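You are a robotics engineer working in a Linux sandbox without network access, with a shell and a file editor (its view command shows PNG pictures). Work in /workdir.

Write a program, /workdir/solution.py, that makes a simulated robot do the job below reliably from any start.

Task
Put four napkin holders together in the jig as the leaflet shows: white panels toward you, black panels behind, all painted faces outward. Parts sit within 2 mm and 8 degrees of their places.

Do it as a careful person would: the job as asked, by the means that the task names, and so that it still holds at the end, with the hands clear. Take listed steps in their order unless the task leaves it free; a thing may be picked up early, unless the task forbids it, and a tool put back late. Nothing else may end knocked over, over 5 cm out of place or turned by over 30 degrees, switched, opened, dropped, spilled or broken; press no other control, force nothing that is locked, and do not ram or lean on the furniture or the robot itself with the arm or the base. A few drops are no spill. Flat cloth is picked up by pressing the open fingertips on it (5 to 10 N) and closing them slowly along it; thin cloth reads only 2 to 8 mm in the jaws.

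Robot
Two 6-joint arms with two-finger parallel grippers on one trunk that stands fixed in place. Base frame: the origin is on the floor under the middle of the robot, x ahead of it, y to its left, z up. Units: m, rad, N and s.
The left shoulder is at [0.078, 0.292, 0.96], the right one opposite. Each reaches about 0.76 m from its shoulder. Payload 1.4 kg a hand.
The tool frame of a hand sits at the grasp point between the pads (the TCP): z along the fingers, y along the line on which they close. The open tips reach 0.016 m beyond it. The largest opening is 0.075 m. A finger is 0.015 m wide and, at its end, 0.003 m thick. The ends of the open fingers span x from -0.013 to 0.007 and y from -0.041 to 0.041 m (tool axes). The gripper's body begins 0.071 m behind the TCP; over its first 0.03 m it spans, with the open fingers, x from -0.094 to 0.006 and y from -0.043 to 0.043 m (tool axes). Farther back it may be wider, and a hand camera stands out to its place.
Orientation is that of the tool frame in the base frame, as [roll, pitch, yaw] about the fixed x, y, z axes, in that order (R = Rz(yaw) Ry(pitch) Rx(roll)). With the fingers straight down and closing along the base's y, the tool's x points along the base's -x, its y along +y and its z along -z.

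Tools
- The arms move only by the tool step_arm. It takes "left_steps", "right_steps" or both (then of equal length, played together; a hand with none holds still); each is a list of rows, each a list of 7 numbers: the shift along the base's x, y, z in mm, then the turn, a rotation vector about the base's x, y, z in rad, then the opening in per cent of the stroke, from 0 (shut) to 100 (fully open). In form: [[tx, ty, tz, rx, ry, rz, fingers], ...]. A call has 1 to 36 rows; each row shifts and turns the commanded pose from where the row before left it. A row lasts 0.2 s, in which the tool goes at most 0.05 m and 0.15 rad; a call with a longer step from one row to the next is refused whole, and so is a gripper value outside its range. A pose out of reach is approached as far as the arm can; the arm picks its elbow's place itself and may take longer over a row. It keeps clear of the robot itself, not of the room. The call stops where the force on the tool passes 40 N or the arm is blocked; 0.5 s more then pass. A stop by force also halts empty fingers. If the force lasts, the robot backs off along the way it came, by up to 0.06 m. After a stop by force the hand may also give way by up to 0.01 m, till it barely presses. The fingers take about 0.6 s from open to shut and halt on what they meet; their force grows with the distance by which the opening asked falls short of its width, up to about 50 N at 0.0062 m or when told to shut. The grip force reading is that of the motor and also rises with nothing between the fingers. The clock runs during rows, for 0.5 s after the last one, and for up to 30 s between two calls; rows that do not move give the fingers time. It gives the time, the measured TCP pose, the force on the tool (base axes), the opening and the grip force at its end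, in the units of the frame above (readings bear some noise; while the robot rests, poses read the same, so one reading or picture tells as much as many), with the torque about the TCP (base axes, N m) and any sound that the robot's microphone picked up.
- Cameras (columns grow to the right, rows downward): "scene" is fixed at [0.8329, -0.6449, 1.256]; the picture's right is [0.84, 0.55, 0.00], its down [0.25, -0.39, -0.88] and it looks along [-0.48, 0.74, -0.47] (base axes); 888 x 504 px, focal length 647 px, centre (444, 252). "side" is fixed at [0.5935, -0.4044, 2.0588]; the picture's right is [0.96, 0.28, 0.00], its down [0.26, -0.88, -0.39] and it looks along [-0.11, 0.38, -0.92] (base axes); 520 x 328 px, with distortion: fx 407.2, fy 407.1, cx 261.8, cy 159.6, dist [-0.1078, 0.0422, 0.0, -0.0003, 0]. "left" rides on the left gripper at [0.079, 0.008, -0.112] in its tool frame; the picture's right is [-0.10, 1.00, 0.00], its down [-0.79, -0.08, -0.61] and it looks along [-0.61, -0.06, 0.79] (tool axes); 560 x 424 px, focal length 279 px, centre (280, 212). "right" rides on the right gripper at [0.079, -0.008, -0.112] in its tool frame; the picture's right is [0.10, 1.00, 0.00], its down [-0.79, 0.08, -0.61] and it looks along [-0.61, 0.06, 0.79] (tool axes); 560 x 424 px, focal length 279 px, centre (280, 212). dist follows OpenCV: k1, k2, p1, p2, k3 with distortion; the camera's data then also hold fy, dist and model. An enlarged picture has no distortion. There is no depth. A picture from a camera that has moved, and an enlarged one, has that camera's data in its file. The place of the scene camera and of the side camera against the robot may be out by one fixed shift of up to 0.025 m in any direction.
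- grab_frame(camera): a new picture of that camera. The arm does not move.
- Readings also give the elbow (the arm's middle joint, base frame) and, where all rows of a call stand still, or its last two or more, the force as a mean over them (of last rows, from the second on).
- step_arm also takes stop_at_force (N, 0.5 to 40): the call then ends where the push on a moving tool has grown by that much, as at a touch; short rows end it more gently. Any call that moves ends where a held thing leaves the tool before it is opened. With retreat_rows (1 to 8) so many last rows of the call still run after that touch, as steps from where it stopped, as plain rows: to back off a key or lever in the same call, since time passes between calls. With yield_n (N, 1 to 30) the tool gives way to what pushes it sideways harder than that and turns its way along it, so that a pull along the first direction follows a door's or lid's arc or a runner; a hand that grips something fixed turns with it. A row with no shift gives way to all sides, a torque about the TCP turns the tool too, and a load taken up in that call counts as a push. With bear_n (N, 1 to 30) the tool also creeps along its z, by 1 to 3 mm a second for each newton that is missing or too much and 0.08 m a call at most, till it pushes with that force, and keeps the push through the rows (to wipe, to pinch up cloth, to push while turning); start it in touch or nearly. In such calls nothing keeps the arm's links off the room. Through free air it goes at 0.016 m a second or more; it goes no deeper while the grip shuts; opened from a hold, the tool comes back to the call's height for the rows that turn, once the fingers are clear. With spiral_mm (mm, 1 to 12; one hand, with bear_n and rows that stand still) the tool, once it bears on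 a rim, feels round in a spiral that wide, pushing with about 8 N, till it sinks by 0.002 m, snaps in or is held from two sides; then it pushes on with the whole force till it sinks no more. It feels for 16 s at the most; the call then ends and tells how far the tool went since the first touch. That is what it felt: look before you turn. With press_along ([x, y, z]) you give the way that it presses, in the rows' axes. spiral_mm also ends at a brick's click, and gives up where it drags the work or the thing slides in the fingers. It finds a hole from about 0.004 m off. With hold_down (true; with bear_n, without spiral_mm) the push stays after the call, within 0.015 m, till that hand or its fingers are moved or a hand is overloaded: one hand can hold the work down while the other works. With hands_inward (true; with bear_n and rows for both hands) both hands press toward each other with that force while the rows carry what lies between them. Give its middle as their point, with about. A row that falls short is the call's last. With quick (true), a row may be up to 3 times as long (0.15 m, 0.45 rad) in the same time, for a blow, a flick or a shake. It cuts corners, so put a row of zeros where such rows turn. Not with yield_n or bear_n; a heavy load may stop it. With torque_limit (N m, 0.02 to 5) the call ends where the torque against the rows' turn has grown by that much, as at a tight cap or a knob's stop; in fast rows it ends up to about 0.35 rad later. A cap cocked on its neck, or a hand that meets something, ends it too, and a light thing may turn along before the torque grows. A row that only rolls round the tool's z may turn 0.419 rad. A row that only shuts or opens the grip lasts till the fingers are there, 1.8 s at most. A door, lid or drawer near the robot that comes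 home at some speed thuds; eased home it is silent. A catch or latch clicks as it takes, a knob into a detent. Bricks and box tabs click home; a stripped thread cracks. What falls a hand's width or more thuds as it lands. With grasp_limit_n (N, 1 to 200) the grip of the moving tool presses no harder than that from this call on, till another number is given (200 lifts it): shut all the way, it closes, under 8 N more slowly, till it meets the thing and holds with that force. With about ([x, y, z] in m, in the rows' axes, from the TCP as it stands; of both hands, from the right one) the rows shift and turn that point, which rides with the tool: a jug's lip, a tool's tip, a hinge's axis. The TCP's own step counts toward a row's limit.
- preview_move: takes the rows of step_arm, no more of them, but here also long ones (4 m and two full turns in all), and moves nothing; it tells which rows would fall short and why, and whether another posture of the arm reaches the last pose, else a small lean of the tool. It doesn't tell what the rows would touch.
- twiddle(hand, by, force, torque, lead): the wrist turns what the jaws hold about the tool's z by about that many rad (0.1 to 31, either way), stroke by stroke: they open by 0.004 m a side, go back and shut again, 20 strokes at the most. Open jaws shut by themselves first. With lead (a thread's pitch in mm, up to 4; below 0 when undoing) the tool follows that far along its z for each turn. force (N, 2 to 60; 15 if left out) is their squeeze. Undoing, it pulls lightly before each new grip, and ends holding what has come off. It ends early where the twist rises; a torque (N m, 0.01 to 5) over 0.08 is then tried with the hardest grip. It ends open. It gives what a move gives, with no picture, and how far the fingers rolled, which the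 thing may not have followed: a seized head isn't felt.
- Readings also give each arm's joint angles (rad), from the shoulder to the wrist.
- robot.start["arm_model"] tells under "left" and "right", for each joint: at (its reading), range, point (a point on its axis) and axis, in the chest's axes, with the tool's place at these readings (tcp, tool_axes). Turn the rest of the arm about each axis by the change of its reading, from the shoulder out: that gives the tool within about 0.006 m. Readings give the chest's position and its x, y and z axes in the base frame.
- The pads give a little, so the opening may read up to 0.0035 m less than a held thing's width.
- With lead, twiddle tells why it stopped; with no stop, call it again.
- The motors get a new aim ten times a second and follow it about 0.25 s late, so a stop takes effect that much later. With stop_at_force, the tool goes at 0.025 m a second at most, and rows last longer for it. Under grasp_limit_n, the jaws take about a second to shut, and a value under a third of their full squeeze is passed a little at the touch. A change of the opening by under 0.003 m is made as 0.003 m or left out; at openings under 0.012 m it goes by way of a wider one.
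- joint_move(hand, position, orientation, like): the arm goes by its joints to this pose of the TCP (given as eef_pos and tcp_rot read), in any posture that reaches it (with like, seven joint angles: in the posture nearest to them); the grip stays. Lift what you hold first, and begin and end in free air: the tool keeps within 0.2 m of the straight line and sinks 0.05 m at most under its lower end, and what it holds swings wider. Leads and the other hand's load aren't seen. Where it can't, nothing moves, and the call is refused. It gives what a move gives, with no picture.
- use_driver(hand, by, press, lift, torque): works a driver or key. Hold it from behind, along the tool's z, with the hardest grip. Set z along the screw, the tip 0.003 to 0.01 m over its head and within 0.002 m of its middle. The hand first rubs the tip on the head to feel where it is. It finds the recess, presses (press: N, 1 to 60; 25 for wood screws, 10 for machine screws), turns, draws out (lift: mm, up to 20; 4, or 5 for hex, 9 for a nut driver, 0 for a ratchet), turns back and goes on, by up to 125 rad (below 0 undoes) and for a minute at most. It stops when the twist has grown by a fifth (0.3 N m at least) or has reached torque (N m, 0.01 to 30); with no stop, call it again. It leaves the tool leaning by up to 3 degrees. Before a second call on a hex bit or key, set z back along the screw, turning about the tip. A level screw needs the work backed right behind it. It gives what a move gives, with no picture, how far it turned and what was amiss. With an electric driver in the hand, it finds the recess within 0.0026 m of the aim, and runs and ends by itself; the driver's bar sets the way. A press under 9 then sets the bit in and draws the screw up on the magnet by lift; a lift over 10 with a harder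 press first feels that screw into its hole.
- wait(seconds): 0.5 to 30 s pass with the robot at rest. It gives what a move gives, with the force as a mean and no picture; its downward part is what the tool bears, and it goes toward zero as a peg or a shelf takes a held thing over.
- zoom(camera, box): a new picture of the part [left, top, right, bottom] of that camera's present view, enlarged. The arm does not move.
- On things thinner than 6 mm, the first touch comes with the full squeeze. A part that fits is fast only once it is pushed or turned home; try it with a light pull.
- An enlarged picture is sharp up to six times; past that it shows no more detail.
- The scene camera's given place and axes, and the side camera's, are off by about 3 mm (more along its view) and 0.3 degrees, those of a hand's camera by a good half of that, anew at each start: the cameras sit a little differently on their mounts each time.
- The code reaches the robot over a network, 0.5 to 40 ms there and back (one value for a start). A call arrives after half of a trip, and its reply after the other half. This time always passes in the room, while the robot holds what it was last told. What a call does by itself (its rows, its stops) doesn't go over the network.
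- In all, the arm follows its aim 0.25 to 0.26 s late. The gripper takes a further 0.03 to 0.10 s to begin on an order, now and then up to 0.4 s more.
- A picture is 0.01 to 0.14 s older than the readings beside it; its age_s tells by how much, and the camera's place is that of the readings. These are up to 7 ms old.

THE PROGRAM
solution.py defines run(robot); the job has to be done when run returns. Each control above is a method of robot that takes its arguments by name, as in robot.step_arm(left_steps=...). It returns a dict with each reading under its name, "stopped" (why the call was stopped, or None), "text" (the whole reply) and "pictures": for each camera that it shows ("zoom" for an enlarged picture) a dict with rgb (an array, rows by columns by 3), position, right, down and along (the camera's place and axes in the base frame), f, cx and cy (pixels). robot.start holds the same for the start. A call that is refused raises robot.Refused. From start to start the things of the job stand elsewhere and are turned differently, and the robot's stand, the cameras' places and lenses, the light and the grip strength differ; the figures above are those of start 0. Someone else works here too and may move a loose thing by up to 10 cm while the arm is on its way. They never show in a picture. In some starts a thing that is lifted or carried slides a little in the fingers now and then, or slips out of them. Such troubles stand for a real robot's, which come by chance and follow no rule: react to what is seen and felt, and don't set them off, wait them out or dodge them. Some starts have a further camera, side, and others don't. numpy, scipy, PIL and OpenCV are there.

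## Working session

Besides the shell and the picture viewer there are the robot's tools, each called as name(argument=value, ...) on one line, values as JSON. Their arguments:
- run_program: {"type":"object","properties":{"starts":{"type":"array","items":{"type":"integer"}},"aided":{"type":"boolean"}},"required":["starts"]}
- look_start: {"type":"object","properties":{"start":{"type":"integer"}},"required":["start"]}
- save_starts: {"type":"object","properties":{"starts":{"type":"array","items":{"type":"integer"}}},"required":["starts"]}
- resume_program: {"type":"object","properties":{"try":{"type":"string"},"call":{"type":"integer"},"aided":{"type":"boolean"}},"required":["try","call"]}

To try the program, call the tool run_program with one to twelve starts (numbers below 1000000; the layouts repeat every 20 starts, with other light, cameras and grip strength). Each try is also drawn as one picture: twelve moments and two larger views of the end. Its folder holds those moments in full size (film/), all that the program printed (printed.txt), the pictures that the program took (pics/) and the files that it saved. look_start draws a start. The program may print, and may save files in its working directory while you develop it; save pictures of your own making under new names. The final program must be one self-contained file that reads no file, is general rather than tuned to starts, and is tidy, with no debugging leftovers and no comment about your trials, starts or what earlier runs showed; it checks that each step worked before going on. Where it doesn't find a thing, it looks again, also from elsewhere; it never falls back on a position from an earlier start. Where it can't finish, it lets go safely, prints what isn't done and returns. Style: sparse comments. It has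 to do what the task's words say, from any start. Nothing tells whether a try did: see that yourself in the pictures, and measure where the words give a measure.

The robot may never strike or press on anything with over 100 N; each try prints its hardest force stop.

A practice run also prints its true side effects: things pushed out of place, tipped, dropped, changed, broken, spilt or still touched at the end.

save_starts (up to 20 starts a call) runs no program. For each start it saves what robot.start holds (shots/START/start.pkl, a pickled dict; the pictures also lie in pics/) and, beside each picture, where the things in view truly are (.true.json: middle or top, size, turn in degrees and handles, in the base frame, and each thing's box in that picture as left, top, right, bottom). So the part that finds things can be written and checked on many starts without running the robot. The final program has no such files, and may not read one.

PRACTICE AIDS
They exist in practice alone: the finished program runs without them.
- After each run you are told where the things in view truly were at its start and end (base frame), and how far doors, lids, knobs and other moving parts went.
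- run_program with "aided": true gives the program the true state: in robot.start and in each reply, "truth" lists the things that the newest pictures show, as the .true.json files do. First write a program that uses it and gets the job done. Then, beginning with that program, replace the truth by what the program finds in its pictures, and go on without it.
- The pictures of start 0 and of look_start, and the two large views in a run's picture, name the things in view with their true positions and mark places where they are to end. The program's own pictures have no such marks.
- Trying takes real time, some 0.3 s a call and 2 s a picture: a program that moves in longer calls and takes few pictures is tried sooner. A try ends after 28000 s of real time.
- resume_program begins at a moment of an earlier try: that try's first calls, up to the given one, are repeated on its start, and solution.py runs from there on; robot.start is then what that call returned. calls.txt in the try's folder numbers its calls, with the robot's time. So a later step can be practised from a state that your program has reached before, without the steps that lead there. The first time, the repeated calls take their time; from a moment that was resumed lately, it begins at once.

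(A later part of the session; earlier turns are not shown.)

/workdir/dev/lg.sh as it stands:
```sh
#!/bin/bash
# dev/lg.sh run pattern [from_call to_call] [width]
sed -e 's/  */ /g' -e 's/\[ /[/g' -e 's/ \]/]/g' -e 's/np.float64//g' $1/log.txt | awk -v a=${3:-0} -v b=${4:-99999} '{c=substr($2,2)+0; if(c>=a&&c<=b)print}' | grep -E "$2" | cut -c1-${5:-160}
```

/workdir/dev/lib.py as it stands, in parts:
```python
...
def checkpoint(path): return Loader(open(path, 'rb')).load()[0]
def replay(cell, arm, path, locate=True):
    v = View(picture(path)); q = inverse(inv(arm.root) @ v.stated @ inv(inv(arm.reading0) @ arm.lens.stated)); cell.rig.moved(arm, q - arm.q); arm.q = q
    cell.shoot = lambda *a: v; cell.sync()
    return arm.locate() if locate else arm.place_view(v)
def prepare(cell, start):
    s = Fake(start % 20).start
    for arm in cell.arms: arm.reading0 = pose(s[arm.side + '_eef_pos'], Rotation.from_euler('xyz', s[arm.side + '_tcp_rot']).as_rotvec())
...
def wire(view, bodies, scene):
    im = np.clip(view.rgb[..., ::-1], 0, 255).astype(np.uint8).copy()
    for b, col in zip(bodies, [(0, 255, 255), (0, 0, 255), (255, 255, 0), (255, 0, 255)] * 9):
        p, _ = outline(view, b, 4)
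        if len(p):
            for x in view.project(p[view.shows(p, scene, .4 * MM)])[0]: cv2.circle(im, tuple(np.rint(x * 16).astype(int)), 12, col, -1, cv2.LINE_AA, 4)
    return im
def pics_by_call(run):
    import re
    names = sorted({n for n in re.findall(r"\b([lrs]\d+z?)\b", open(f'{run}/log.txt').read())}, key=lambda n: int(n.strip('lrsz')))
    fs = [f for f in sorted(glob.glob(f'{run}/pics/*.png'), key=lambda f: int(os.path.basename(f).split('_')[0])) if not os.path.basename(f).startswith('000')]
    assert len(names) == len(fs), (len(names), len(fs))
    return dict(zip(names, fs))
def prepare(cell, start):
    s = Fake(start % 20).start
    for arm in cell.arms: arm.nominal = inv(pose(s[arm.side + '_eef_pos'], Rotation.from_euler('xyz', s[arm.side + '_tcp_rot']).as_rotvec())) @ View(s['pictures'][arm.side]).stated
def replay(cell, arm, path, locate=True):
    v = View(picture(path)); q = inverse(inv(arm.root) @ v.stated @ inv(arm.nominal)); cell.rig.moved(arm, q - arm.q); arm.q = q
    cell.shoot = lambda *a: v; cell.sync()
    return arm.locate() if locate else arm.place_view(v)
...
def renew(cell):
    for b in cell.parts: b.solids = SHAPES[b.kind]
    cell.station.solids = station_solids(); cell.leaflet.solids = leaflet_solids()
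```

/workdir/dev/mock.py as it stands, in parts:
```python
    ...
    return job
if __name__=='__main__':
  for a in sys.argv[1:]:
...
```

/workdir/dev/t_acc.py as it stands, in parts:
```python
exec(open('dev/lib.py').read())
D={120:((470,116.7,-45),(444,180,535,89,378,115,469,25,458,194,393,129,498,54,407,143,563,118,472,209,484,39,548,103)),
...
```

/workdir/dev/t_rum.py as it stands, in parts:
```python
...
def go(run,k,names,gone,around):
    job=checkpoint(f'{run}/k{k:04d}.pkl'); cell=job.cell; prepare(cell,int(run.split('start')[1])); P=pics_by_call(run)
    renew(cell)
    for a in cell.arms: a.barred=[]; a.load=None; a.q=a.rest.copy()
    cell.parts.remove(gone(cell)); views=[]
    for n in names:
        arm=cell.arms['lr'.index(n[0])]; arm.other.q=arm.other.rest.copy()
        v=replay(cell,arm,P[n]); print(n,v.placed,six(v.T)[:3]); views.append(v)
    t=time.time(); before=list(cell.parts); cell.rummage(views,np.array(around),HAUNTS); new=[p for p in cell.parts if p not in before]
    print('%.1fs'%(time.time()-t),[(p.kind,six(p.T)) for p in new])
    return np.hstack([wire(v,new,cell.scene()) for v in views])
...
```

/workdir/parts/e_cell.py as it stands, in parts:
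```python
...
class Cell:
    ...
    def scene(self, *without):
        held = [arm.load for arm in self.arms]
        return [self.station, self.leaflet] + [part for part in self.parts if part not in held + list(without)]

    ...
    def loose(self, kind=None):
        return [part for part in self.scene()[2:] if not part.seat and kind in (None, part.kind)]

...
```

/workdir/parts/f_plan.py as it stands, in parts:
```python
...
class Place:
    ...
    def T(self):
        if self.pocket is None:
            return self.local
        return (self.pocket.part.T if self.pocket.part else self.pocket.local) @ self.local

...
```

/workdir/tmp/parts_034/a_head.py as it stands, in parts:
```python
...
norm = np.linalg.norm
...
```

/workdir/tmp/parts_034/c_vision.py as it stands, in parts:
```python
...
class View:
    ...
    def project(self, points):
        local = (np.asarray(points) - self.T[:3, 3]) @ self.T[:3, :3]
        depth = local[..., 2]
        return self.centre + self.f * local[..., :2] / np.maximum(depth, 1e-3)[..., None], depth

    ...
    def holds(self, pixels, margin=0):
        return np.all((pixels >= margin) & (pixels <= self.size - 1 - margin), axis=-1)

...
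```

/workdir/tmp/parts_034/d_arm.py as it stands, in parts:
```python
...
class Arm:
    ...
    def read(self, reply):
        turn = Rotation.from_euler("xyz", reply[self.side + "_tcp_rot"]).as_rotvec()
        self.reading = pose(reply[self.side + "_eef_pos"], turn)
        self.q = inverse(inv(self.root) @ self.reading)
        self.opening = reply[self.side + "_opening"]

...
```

```bash
cd /workdir; cat > dev/t_srch.py <<'E'
exec(open('dev/lib.py').read())
run=sys.argv[1]; k=int(sys.argv[2]); idx=int(sys.argv[3]); lo,hi=int(sys.argv[4]),int(sys.argv[5])
job=checkpoint(f'{run}/k{k:04d}.pkl'); cell=job.cell; prepare(cell,int(run.split('start')[1])); P=pics_by_call(run); renew(cell)
part=min(cell.loose('base'),key=lambda p:abs(p.T[0,3]*1e3-idx)); ims=[]
for a in cell.arms: a.barred=[]; a.load=None
for n,f in P.items():
    c=int(n.strip('lrsz'))
    if lo<=c<=hi and n[0]!='s' and n[-1]!='z':
        arm=cell.arms['lr'.index(n[0])]; arm.other.q=arm.other.rest.copy(); v=replay(cell,arm,f)
        px,d=v.project(part.T[:3,3])
        if v.holds(px,-20) and d>0:
            im=wire(v,[part],cell.scene()); cv2.putText(im,'%s %s'%(n,v.placed),(4,20),0,.7,(0,255,255),2); ims.append(cv2.resize(im,None,fx=.7,fy=.7))
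while len(ims)%4: ims.append(ims[0]*0)
cv2.imwrite('v/m.png',np.vstack([np.hstack(ims[i:i+4]) for i in range(0,len(ims),4)]))
E
python3 dev/t_srch.py runs/035_start125 101 -375 10 101
```

```text
(no output)
```

View /workdir/v/m.png

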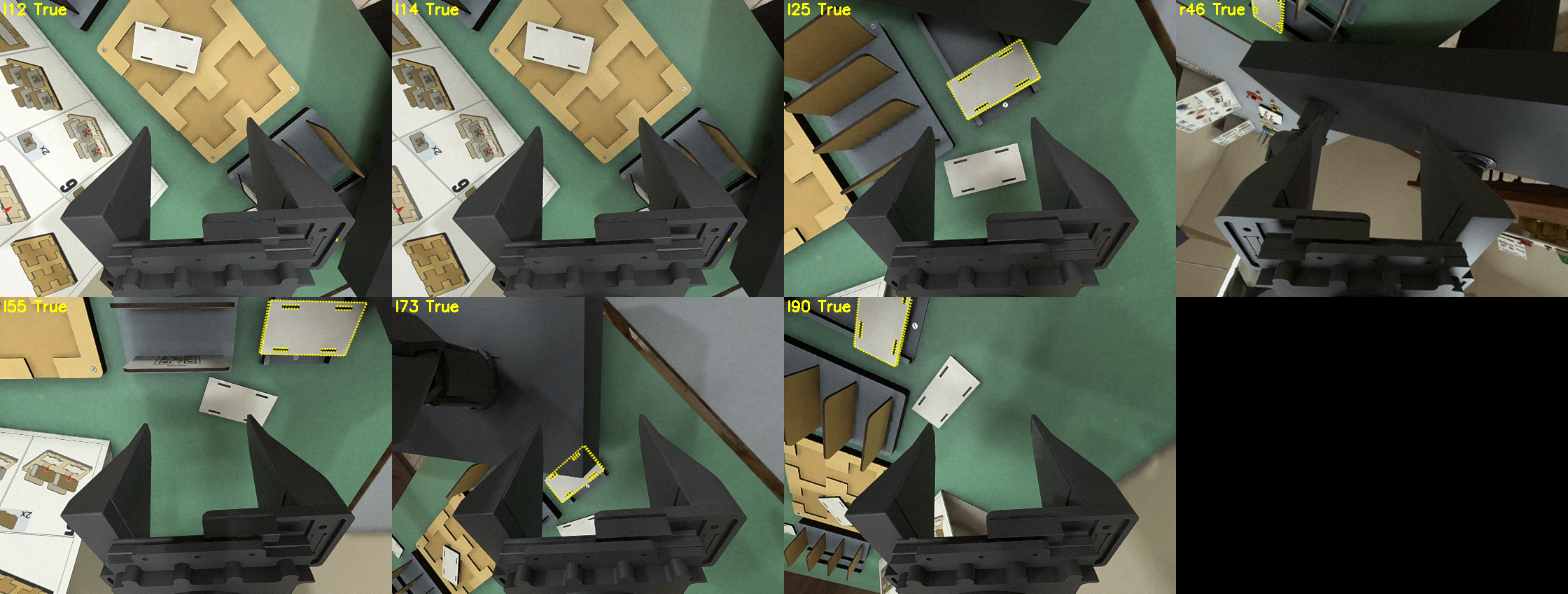

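```bash
cd /workdir; python3 dev/t_srch.py runs/035_start125 101 259 10 101; cp v/m.png v/a.png; python3 dev/t_srch.py runs/035_start121 92 -200 10 92; python3 -c "
import cv2,numpy as np
cv2.imwrite('v/m.png',np.vstack([cv2.imread('v/a.png'),cv2.imread('v/m.png')]))"
```

```text
(no output)
```

View /workdir/v/m.png

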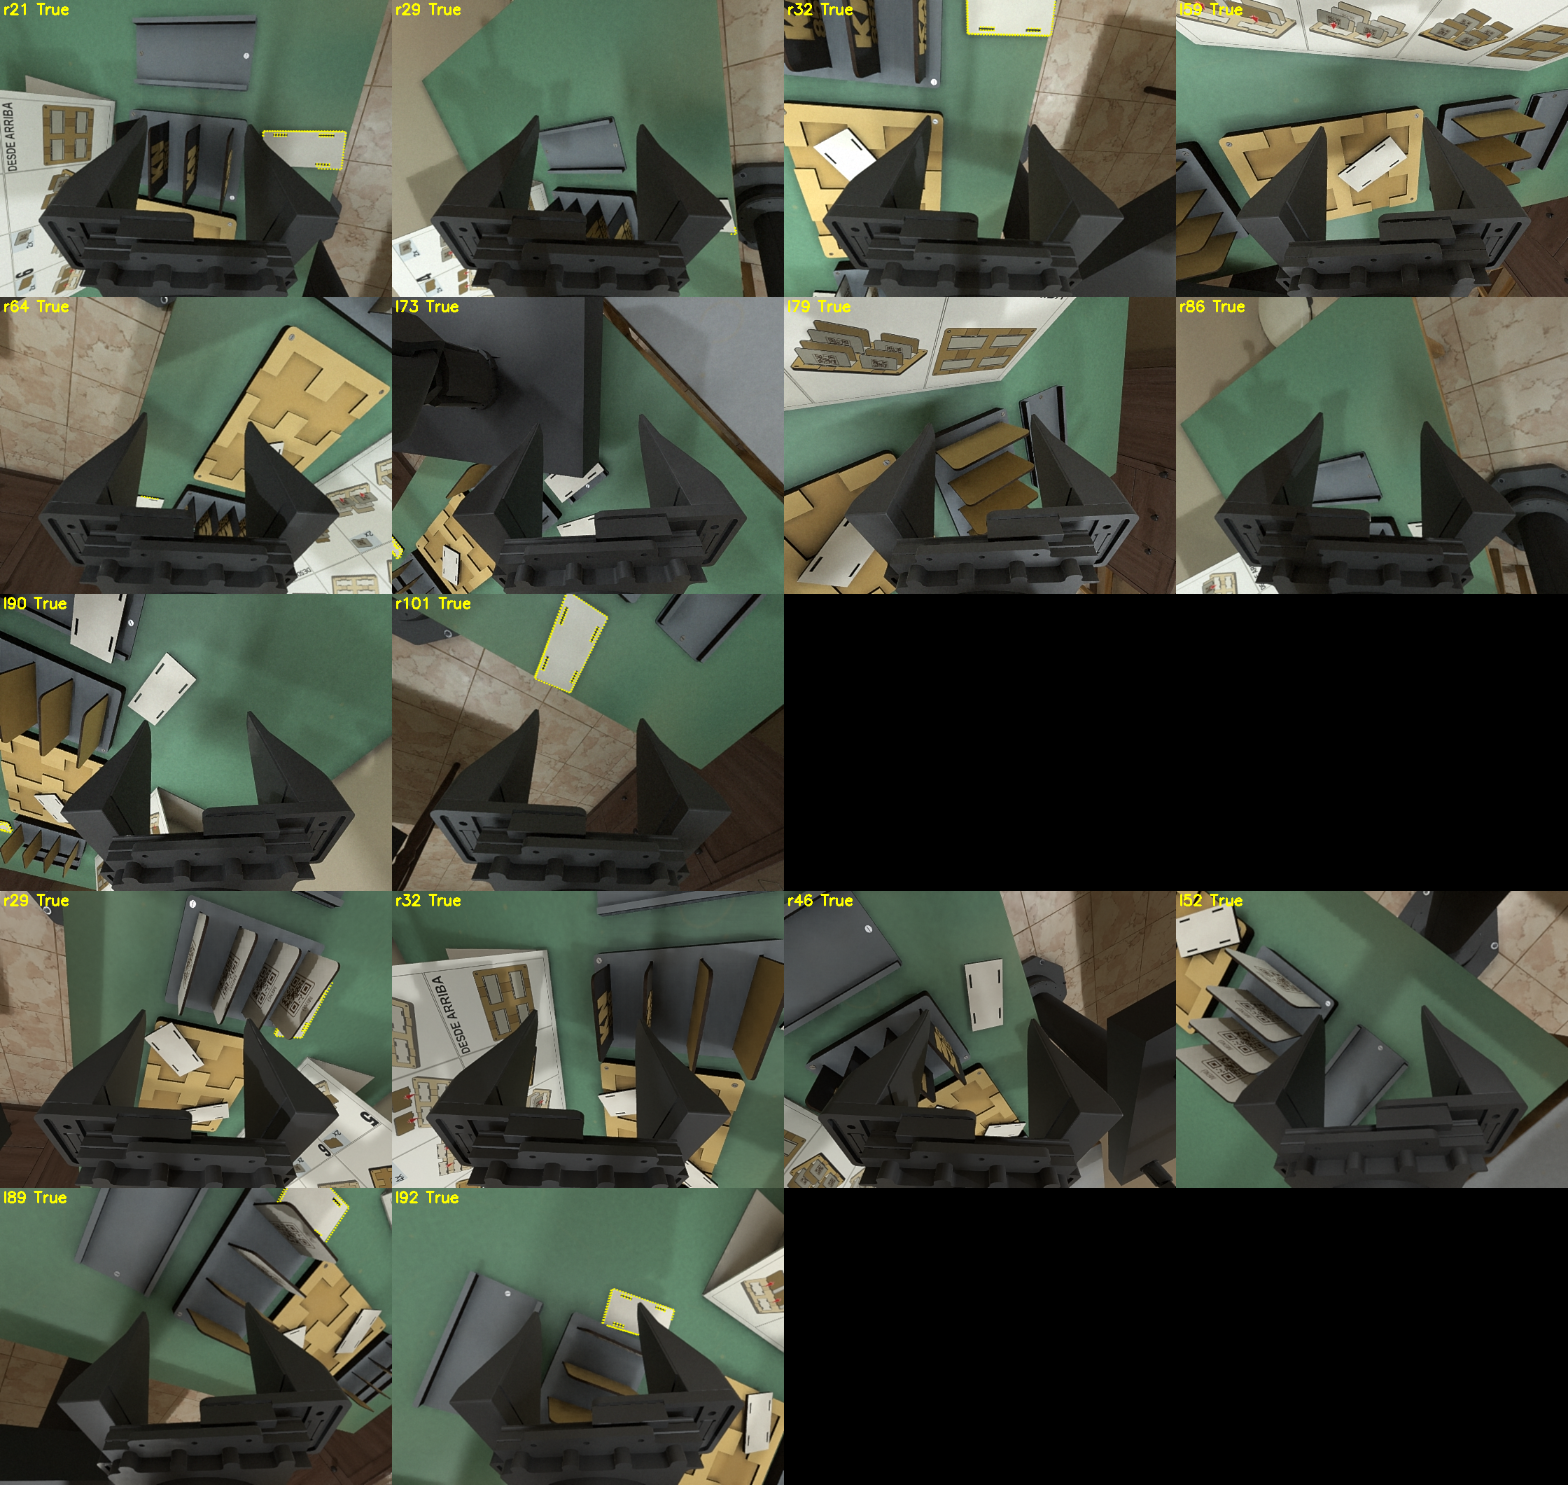

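```bash
cd /workdir; cat > dev/t_drop.py <<'E'
exec(open('dev/lib.py').read())
def views_of(run,k,lo,hi):
    job=checkpoint(f'{run}/k{k:04d}.pkl'); cell=job.cell; prepare(cell,int(run.split('start')[1])); P=pics_by_call(run); renew(cell); out=[]
    for a in cell.arms: a.barred=[]; a.load=None; a.q=a.rest.copy()
    for n,f in P.items():
        c=int(n.strip('lrsz'))
        if lo<=c<=hi and n[0]!='s' and n[-1]!='z':
            arm=cell.arms['lr'.index(n[0])]; arm.other.q=arm.other.rest.copy(); v=replay(cell,arm,f); v.name=n; out.append(v)
    return job,out
if __name__=='__main__':
    ims=[]
    for run,k,lo,hi in eval(sys.argv[1]):
        job,vs=views_of('runs/'+run,k,lo,hi)
        for v in vs[:4]:
            im=np.uint8(v.rgb[...,::-1]).copy(); cv2.putText(im,'%s %s %s'%(run[-3:],v.name,v.placed),(4,20),0,.7,(0,255,255),2); ims.append(cv2.resize(im[:300],None,fx=.75,fy=.75))
        while len(ims)%4: ims.append(ims[0]*0)
    cv2.imwrite('v/m.png',np.vstack([np.hstack(ims[i:i+4]) for i in range(0,len(ims),4)]))
E
for r in 100 101 107 113; do echo $r; dev/lg.sh runs/034_start$r "SETBACK|SEARCH|FOUND" 0 2000 110; done
```

```text
100
 38.7 c16 SEARCH
 80.6 c28 FOUND base [265.02 -156.97 5.5 -0.01 0. 15.23] up 1.00
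 80.6 c30 FOUND base [-298.78 142.86 6.97 -1.82 0.58 34.39] up 1.00
 493.2 c295 SETBACK DROP black at [230. 23. 49.]
 495.4 c297 SETBACK a black part is no longer where it was
 495.4 c297 SEARCH
 543.9 c310 FOUND black [230.21 23.62 11.76 -2.51 0.01 -0.03] up 0.04
 692.8 c375 SETBACK DROP black at [65. 63. 85.]
 695.1 c377 SETBACK a black part is no longer where it was
 695.1 c377 SEARCH
 707.2 c383 FOUND black [69.37 73.24 28.26 5.96 146.83 101.33] up 0.93
 884.7 c473 SETBACK DROP white at [-155. -32. 126.]
 887.0 c475 SETBACK a white part is no longer where it was
 887.0 c475 SEARCH
1070.0 c517 SETBACK a white part is not to be found
1070.0 c517 SEARCH
101
 40.3 c13 SEARCH
 171.1 c44 FOUND base [241.04 -153.85 5.41 -0. -0.01 159.91] up 1.00
 171.1 c46 FOUND base [-201.04 122.5 5.4 -0.01 0.01 7.54] up 1.00
 325.5 c164 SETBACK a base part is no longer where it was
 327.5 c165 SEARCH
 350.6 c172 FOUND base [-199.76 122.26 6.79 -2.62 0.06 7.53] up 1.00
 380.8 c184 SETBACK a base part is no longer where it was
 382.8 c185 SEARCH
 405.4 c191 FOUND base [-200.3 122.47 7.38 -0.76 -2.01 7.13] up 1.00
 427.4 c205 SEARCH
 435.5 c208 FOUND base [-198.9 131.22 7.69 -3.39 -1.29 6.93] up 1.00
 458.5 c220 SEARCH
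 482.6 c225 FOUND base [-339.61 150.75 5.56 0. 0. 8.99] up 1.00
 508.3 c248 SETBACK the left arm was stopped on its way: stopped in row 3 (left hand): the force on the tool p
 608.5 c318 SETBACK DROP black at [230. 73. 62.]
 610.8 c320 SETBACK a black part is no longer where it was
 610.8 c320 SEARCH
 858.0 c375 SETBACK a black part is not to be found
 858.0 c375 SEARCH
107
 39.8 c13 SEARCH
 164.5 c45 FOUND base [458.08 -48.91 15.93 -0.27 8.23 -1.34] up 0.99
 164.5 c47 FOUND base [-374.83 46.44 19.48 0.04 -0.97 -1.88] up 1.00
 164.5 c49 FOUND base [392.94 126.21 12.98 -8.04 5.64 101.] up 0.99
 164.5 c51 FOUND base [-362.87 136.65 5.45 -0.01 0. 158.56] up 1.00
 363.0 c183 SETBACK DROP base at [-108. -109. 62.]
 365.5 c185 SETBACK a base part is no longer where it was
 365.5 c185 SEARCH
 377.5 c189 FOUND base [-113.86 -122.47 5.42 0. 0. 2.] up 1.00
 457.1 c257 SETBACK the base part does not go in
 509.1 c310 SETBACK the base part does not go in
 605.8 c374 SEARCH
 611.7 c377 FOUND base [-495.45 137.05 7.31 -1.7 2.53 162.44] up 1.00
 699.2 c406 SEARCH
 706.0 c409 FOUND base [-509.35 103.72 6.85 -0.38 2.71 156.75] up 1.00
 926.3 c558 SETBACK DROP black at [230. 24. 49.]
 928.6 c560 SETBACK a black part is no longer where it was
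 928.6 c560 SEARCH
1167.3 c613 SETBACK a black part is not to be found
1167.3 c613 SEARCH
1376.4 c660 FOUND black [230.11 24.38 12.64 1.08 -0.18 -0.26] up 0.02
113
 37.8 c15 SEARCH
 311.3 c73 SETBACK a base part is not to be found
 311.3 c73 SEARCH
 400.6 c92 FOUND base [-365.82 123.08 8.61 0. 0.02 86.04] up 1.00
 424.2 c113 SETBACK DROP base at [-93. 74. 64.]
 426.7 c115 SETBACK a base part is no longer where it was
 426.7 c115 SEARCH
 431.7 c117 FOUND base [-94.04 77.46 21.53 0.01 -0. 44.63] up 1.00
1868.8 c958 SETBACK the white part does not go in
1873.6 c959 SETBACK DROP white at [-60. 33. 56.]
1875.9 c961 SETBACK a white part is no longer where it was
1875.9 c961 SEARCH
2189.2 c1012 SETBACK a white part is not to be found
2189.2 c1012 SEARCH
```

```bash
cd /workdir; python3 dev/t_drop.py "[('034_start100',475,475,495),('034_start101',320,320,345),('034_start107',560,560,585),('034_start113',961,961,985)]"
```

```text
Traceback (most recent call last):
  File "/workdir/dev/t_drop.py", line 13, in <module>
    job,vs=views_of('runs/'+run,k,lo,hi)
           ~~~~~~~~^^^^^^^^^^^^^^^^^^^^^
  File "/workdir/dev/t_drop.py", line 3, in views_of
    job=checkpoint(f'{run}/k{k:04d}.pkl'); cell=job.cell; prepare(cell,int(run.split('start')[1])); P=pics_by_call(run); renew(cell); out=[]
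                                                                                                      ~~~~~~~~~~~~^^^^^
  File "<string>", line 47, in pics_by_call
AssertionError: (188, 196)
```

View /workdir/v/m.png

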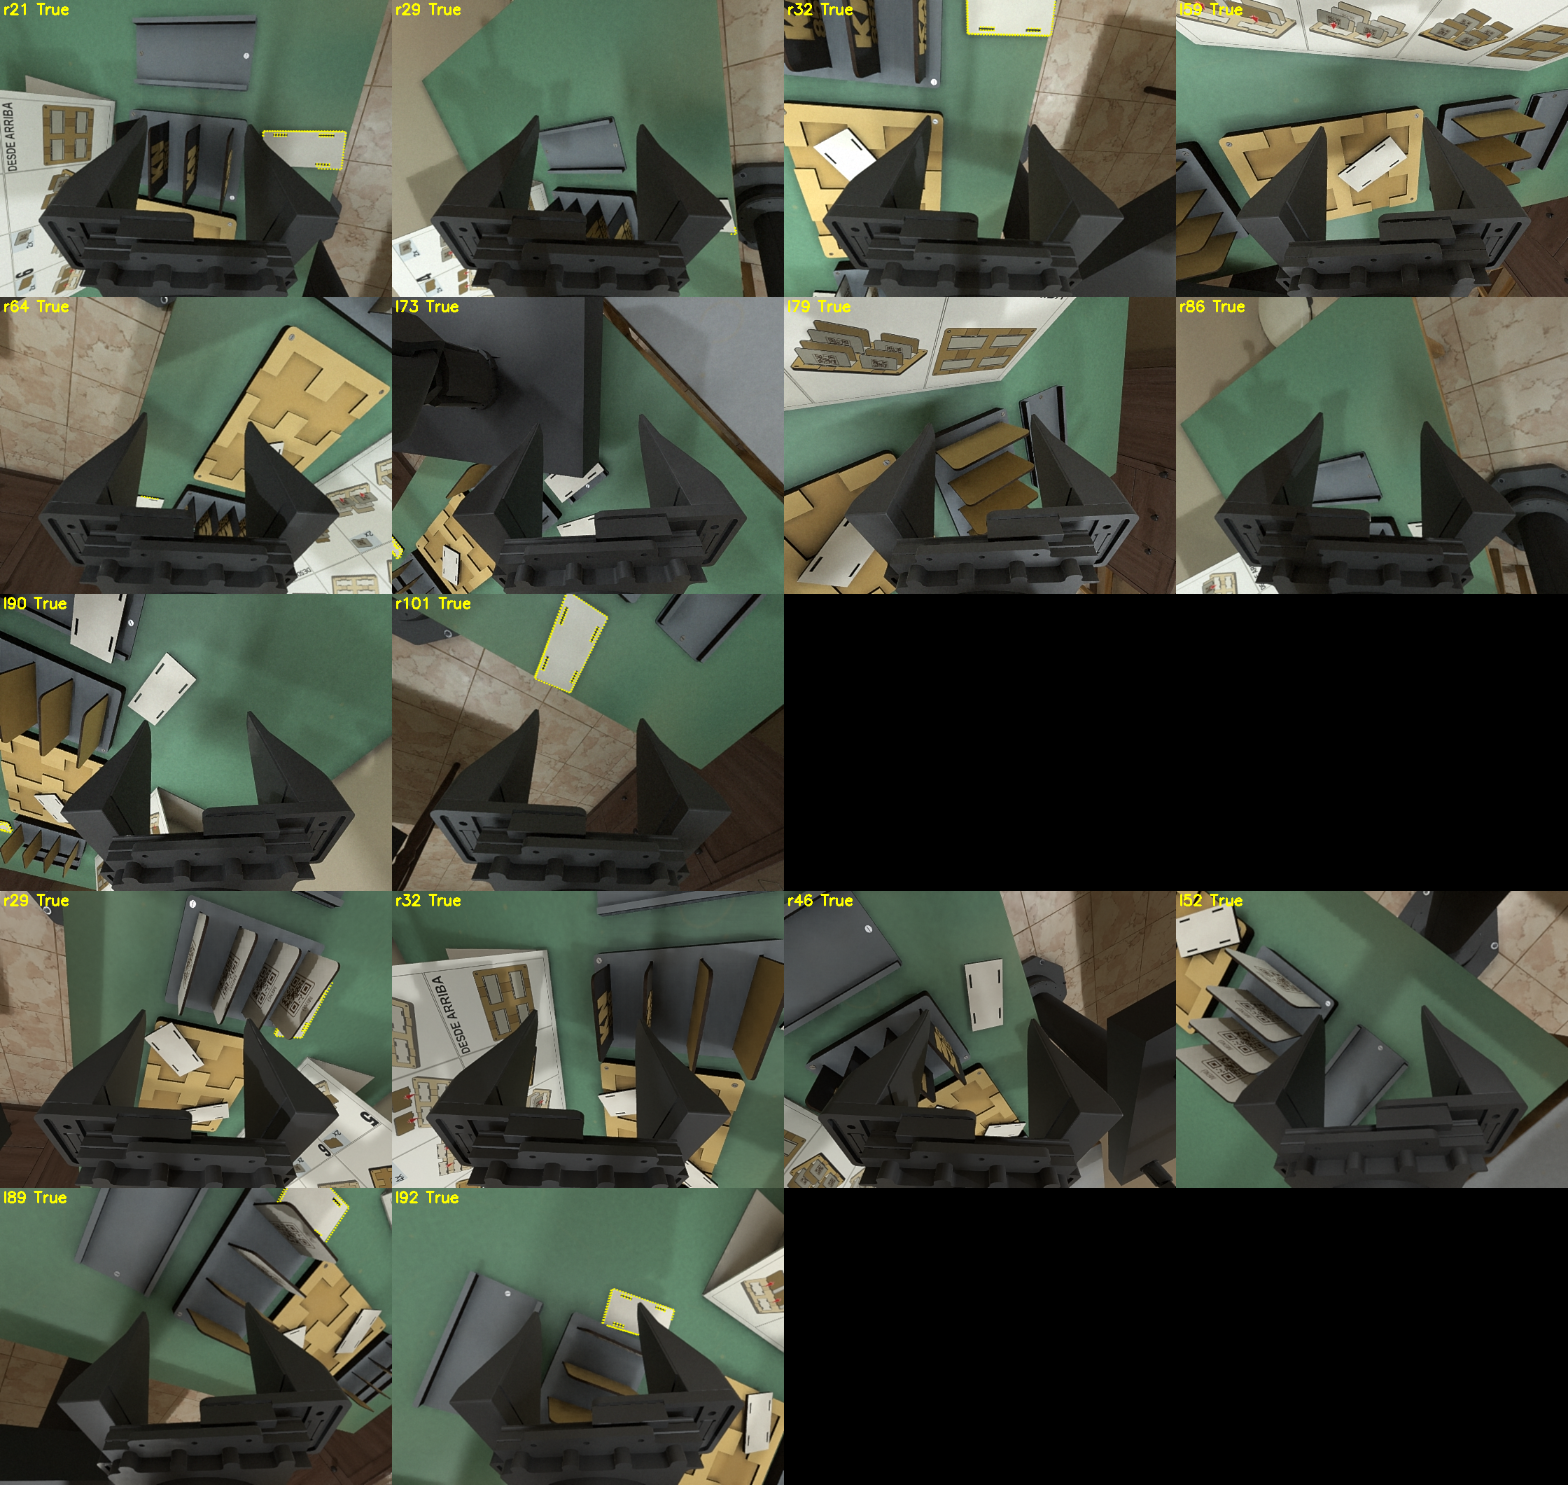

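```bash
cd /workdir; python3 - <<'E'
s=open('dev/lib.py').read()
s=s.replace("    assert len(names) == len(fs), (len(names), len(fs))\n","""    eye = json.load(open(glob.glob(f'{run}/pics/*_scene.json')[0]))['position']
    names = [n for n in names if n[0] != 's']; fs = [f for f in fs if norm(np.subtract(json.load(open(f[:-4] + '.json'))['position'], eye)) > .01]
    assert len(names) == len(fs), (len(names), len(fs))
""")
open('dev/lib.py','w').write(s)
E
python3 dev/t_drop.py "[('034_start100',475,475,495),('034_start101',320,320,345),('034_start107',560,560,585),('034_start113',961,961,985)]" && echo ok
```

```text
ok
```

```bash
cd /workdir && ls && ls parts dev runs | head -150 && wc -l parts/*.py && cat dev/build.sh
```

```text
dev
parts
pics
runs
shots
solution.py
start0
tmp
v
dev:
D.json
ba.py
build.sh
cal.pkl
debug.py
ed.py
ex_base.py
kcal.py
kin0.py
lay.py
lg.sh
lib.py
main_b.py
main_d.py
main_survey.py
main_t.py
main_x.py
mklay.py
mkworld.py
mock.py
mockall.sh
model0.py
mont.py
old
ov.py
rect.py
score.py
t1.py
t2.py
t_acc.py
t_bases.py
t_black.py
t_black2.py
t_cap.py
t_dims.py
t_dims2.py
t_drag.py
t_drop.py
t_err.py
t_far.py
t_grip.py
t_meet.py
t_noview.py
t_plan.py
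t_prev.py
t_prev2.py
t_q.py
t_reg.py
t_rum.py
t_rum2.py
t_rum3.py
t_self.py
t_short.py
t_srch.py
t_states.py
t_station.py
t_swivel.py
t_tray.py
t_verify.py
t_view.py
tips.py

parts:
a_head.py
b_shapes.py
c_vision.py
d_arm.py
e_cell.py
f_plan.py
g_job.py

runs:
023_start100
023_start101
023_start107
023_start109
023_start112
023_start115
024_start112
025_start112
026_start112
027_start102
027_start103
027_start104
027_start105
027_start106
027_start108
028_start105
029_start102
030_start102
031_start110
031_start111
031_start113
031_start116
031_start117
031_start119
032_start111
034_start100
034_start101
034_start103
034_start104
034_start107
034_start113
035_start120
035_start121
035_start122
035_start123
035_start124
035_start125
    85 parts/a_head.py
   170 parts/b_shapes.py
   239 parts/c_vision.py
   360 parts/d_arm.py
   447 parts/e_cell.py
   313 parts/f_plan.py
   459 parts/g_job.py
  2073 total
#!/bin/bash
# dev/build.sh [main [checkpoint.pkl]] -> dev build with logging; no argument: final build
cd /workdir
if [ -z "$1" ]; then cat parts/*.py | grep -v '^ *log(' > solution.py; else
cat parts/*.py dev/debug.py dev/$1.py > solution.py
python3 -c "
import sys,zlib,base64
print('STATE=%r'%(base64.b64encode(zlib.compress(open(sys.argv[1],'rb').read())).decode() if len(sys.argv)>1 else ''))" $2 >> solution.py; fi
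python3 -c "import ast;ast.parse(open('solution.py').read())"
```

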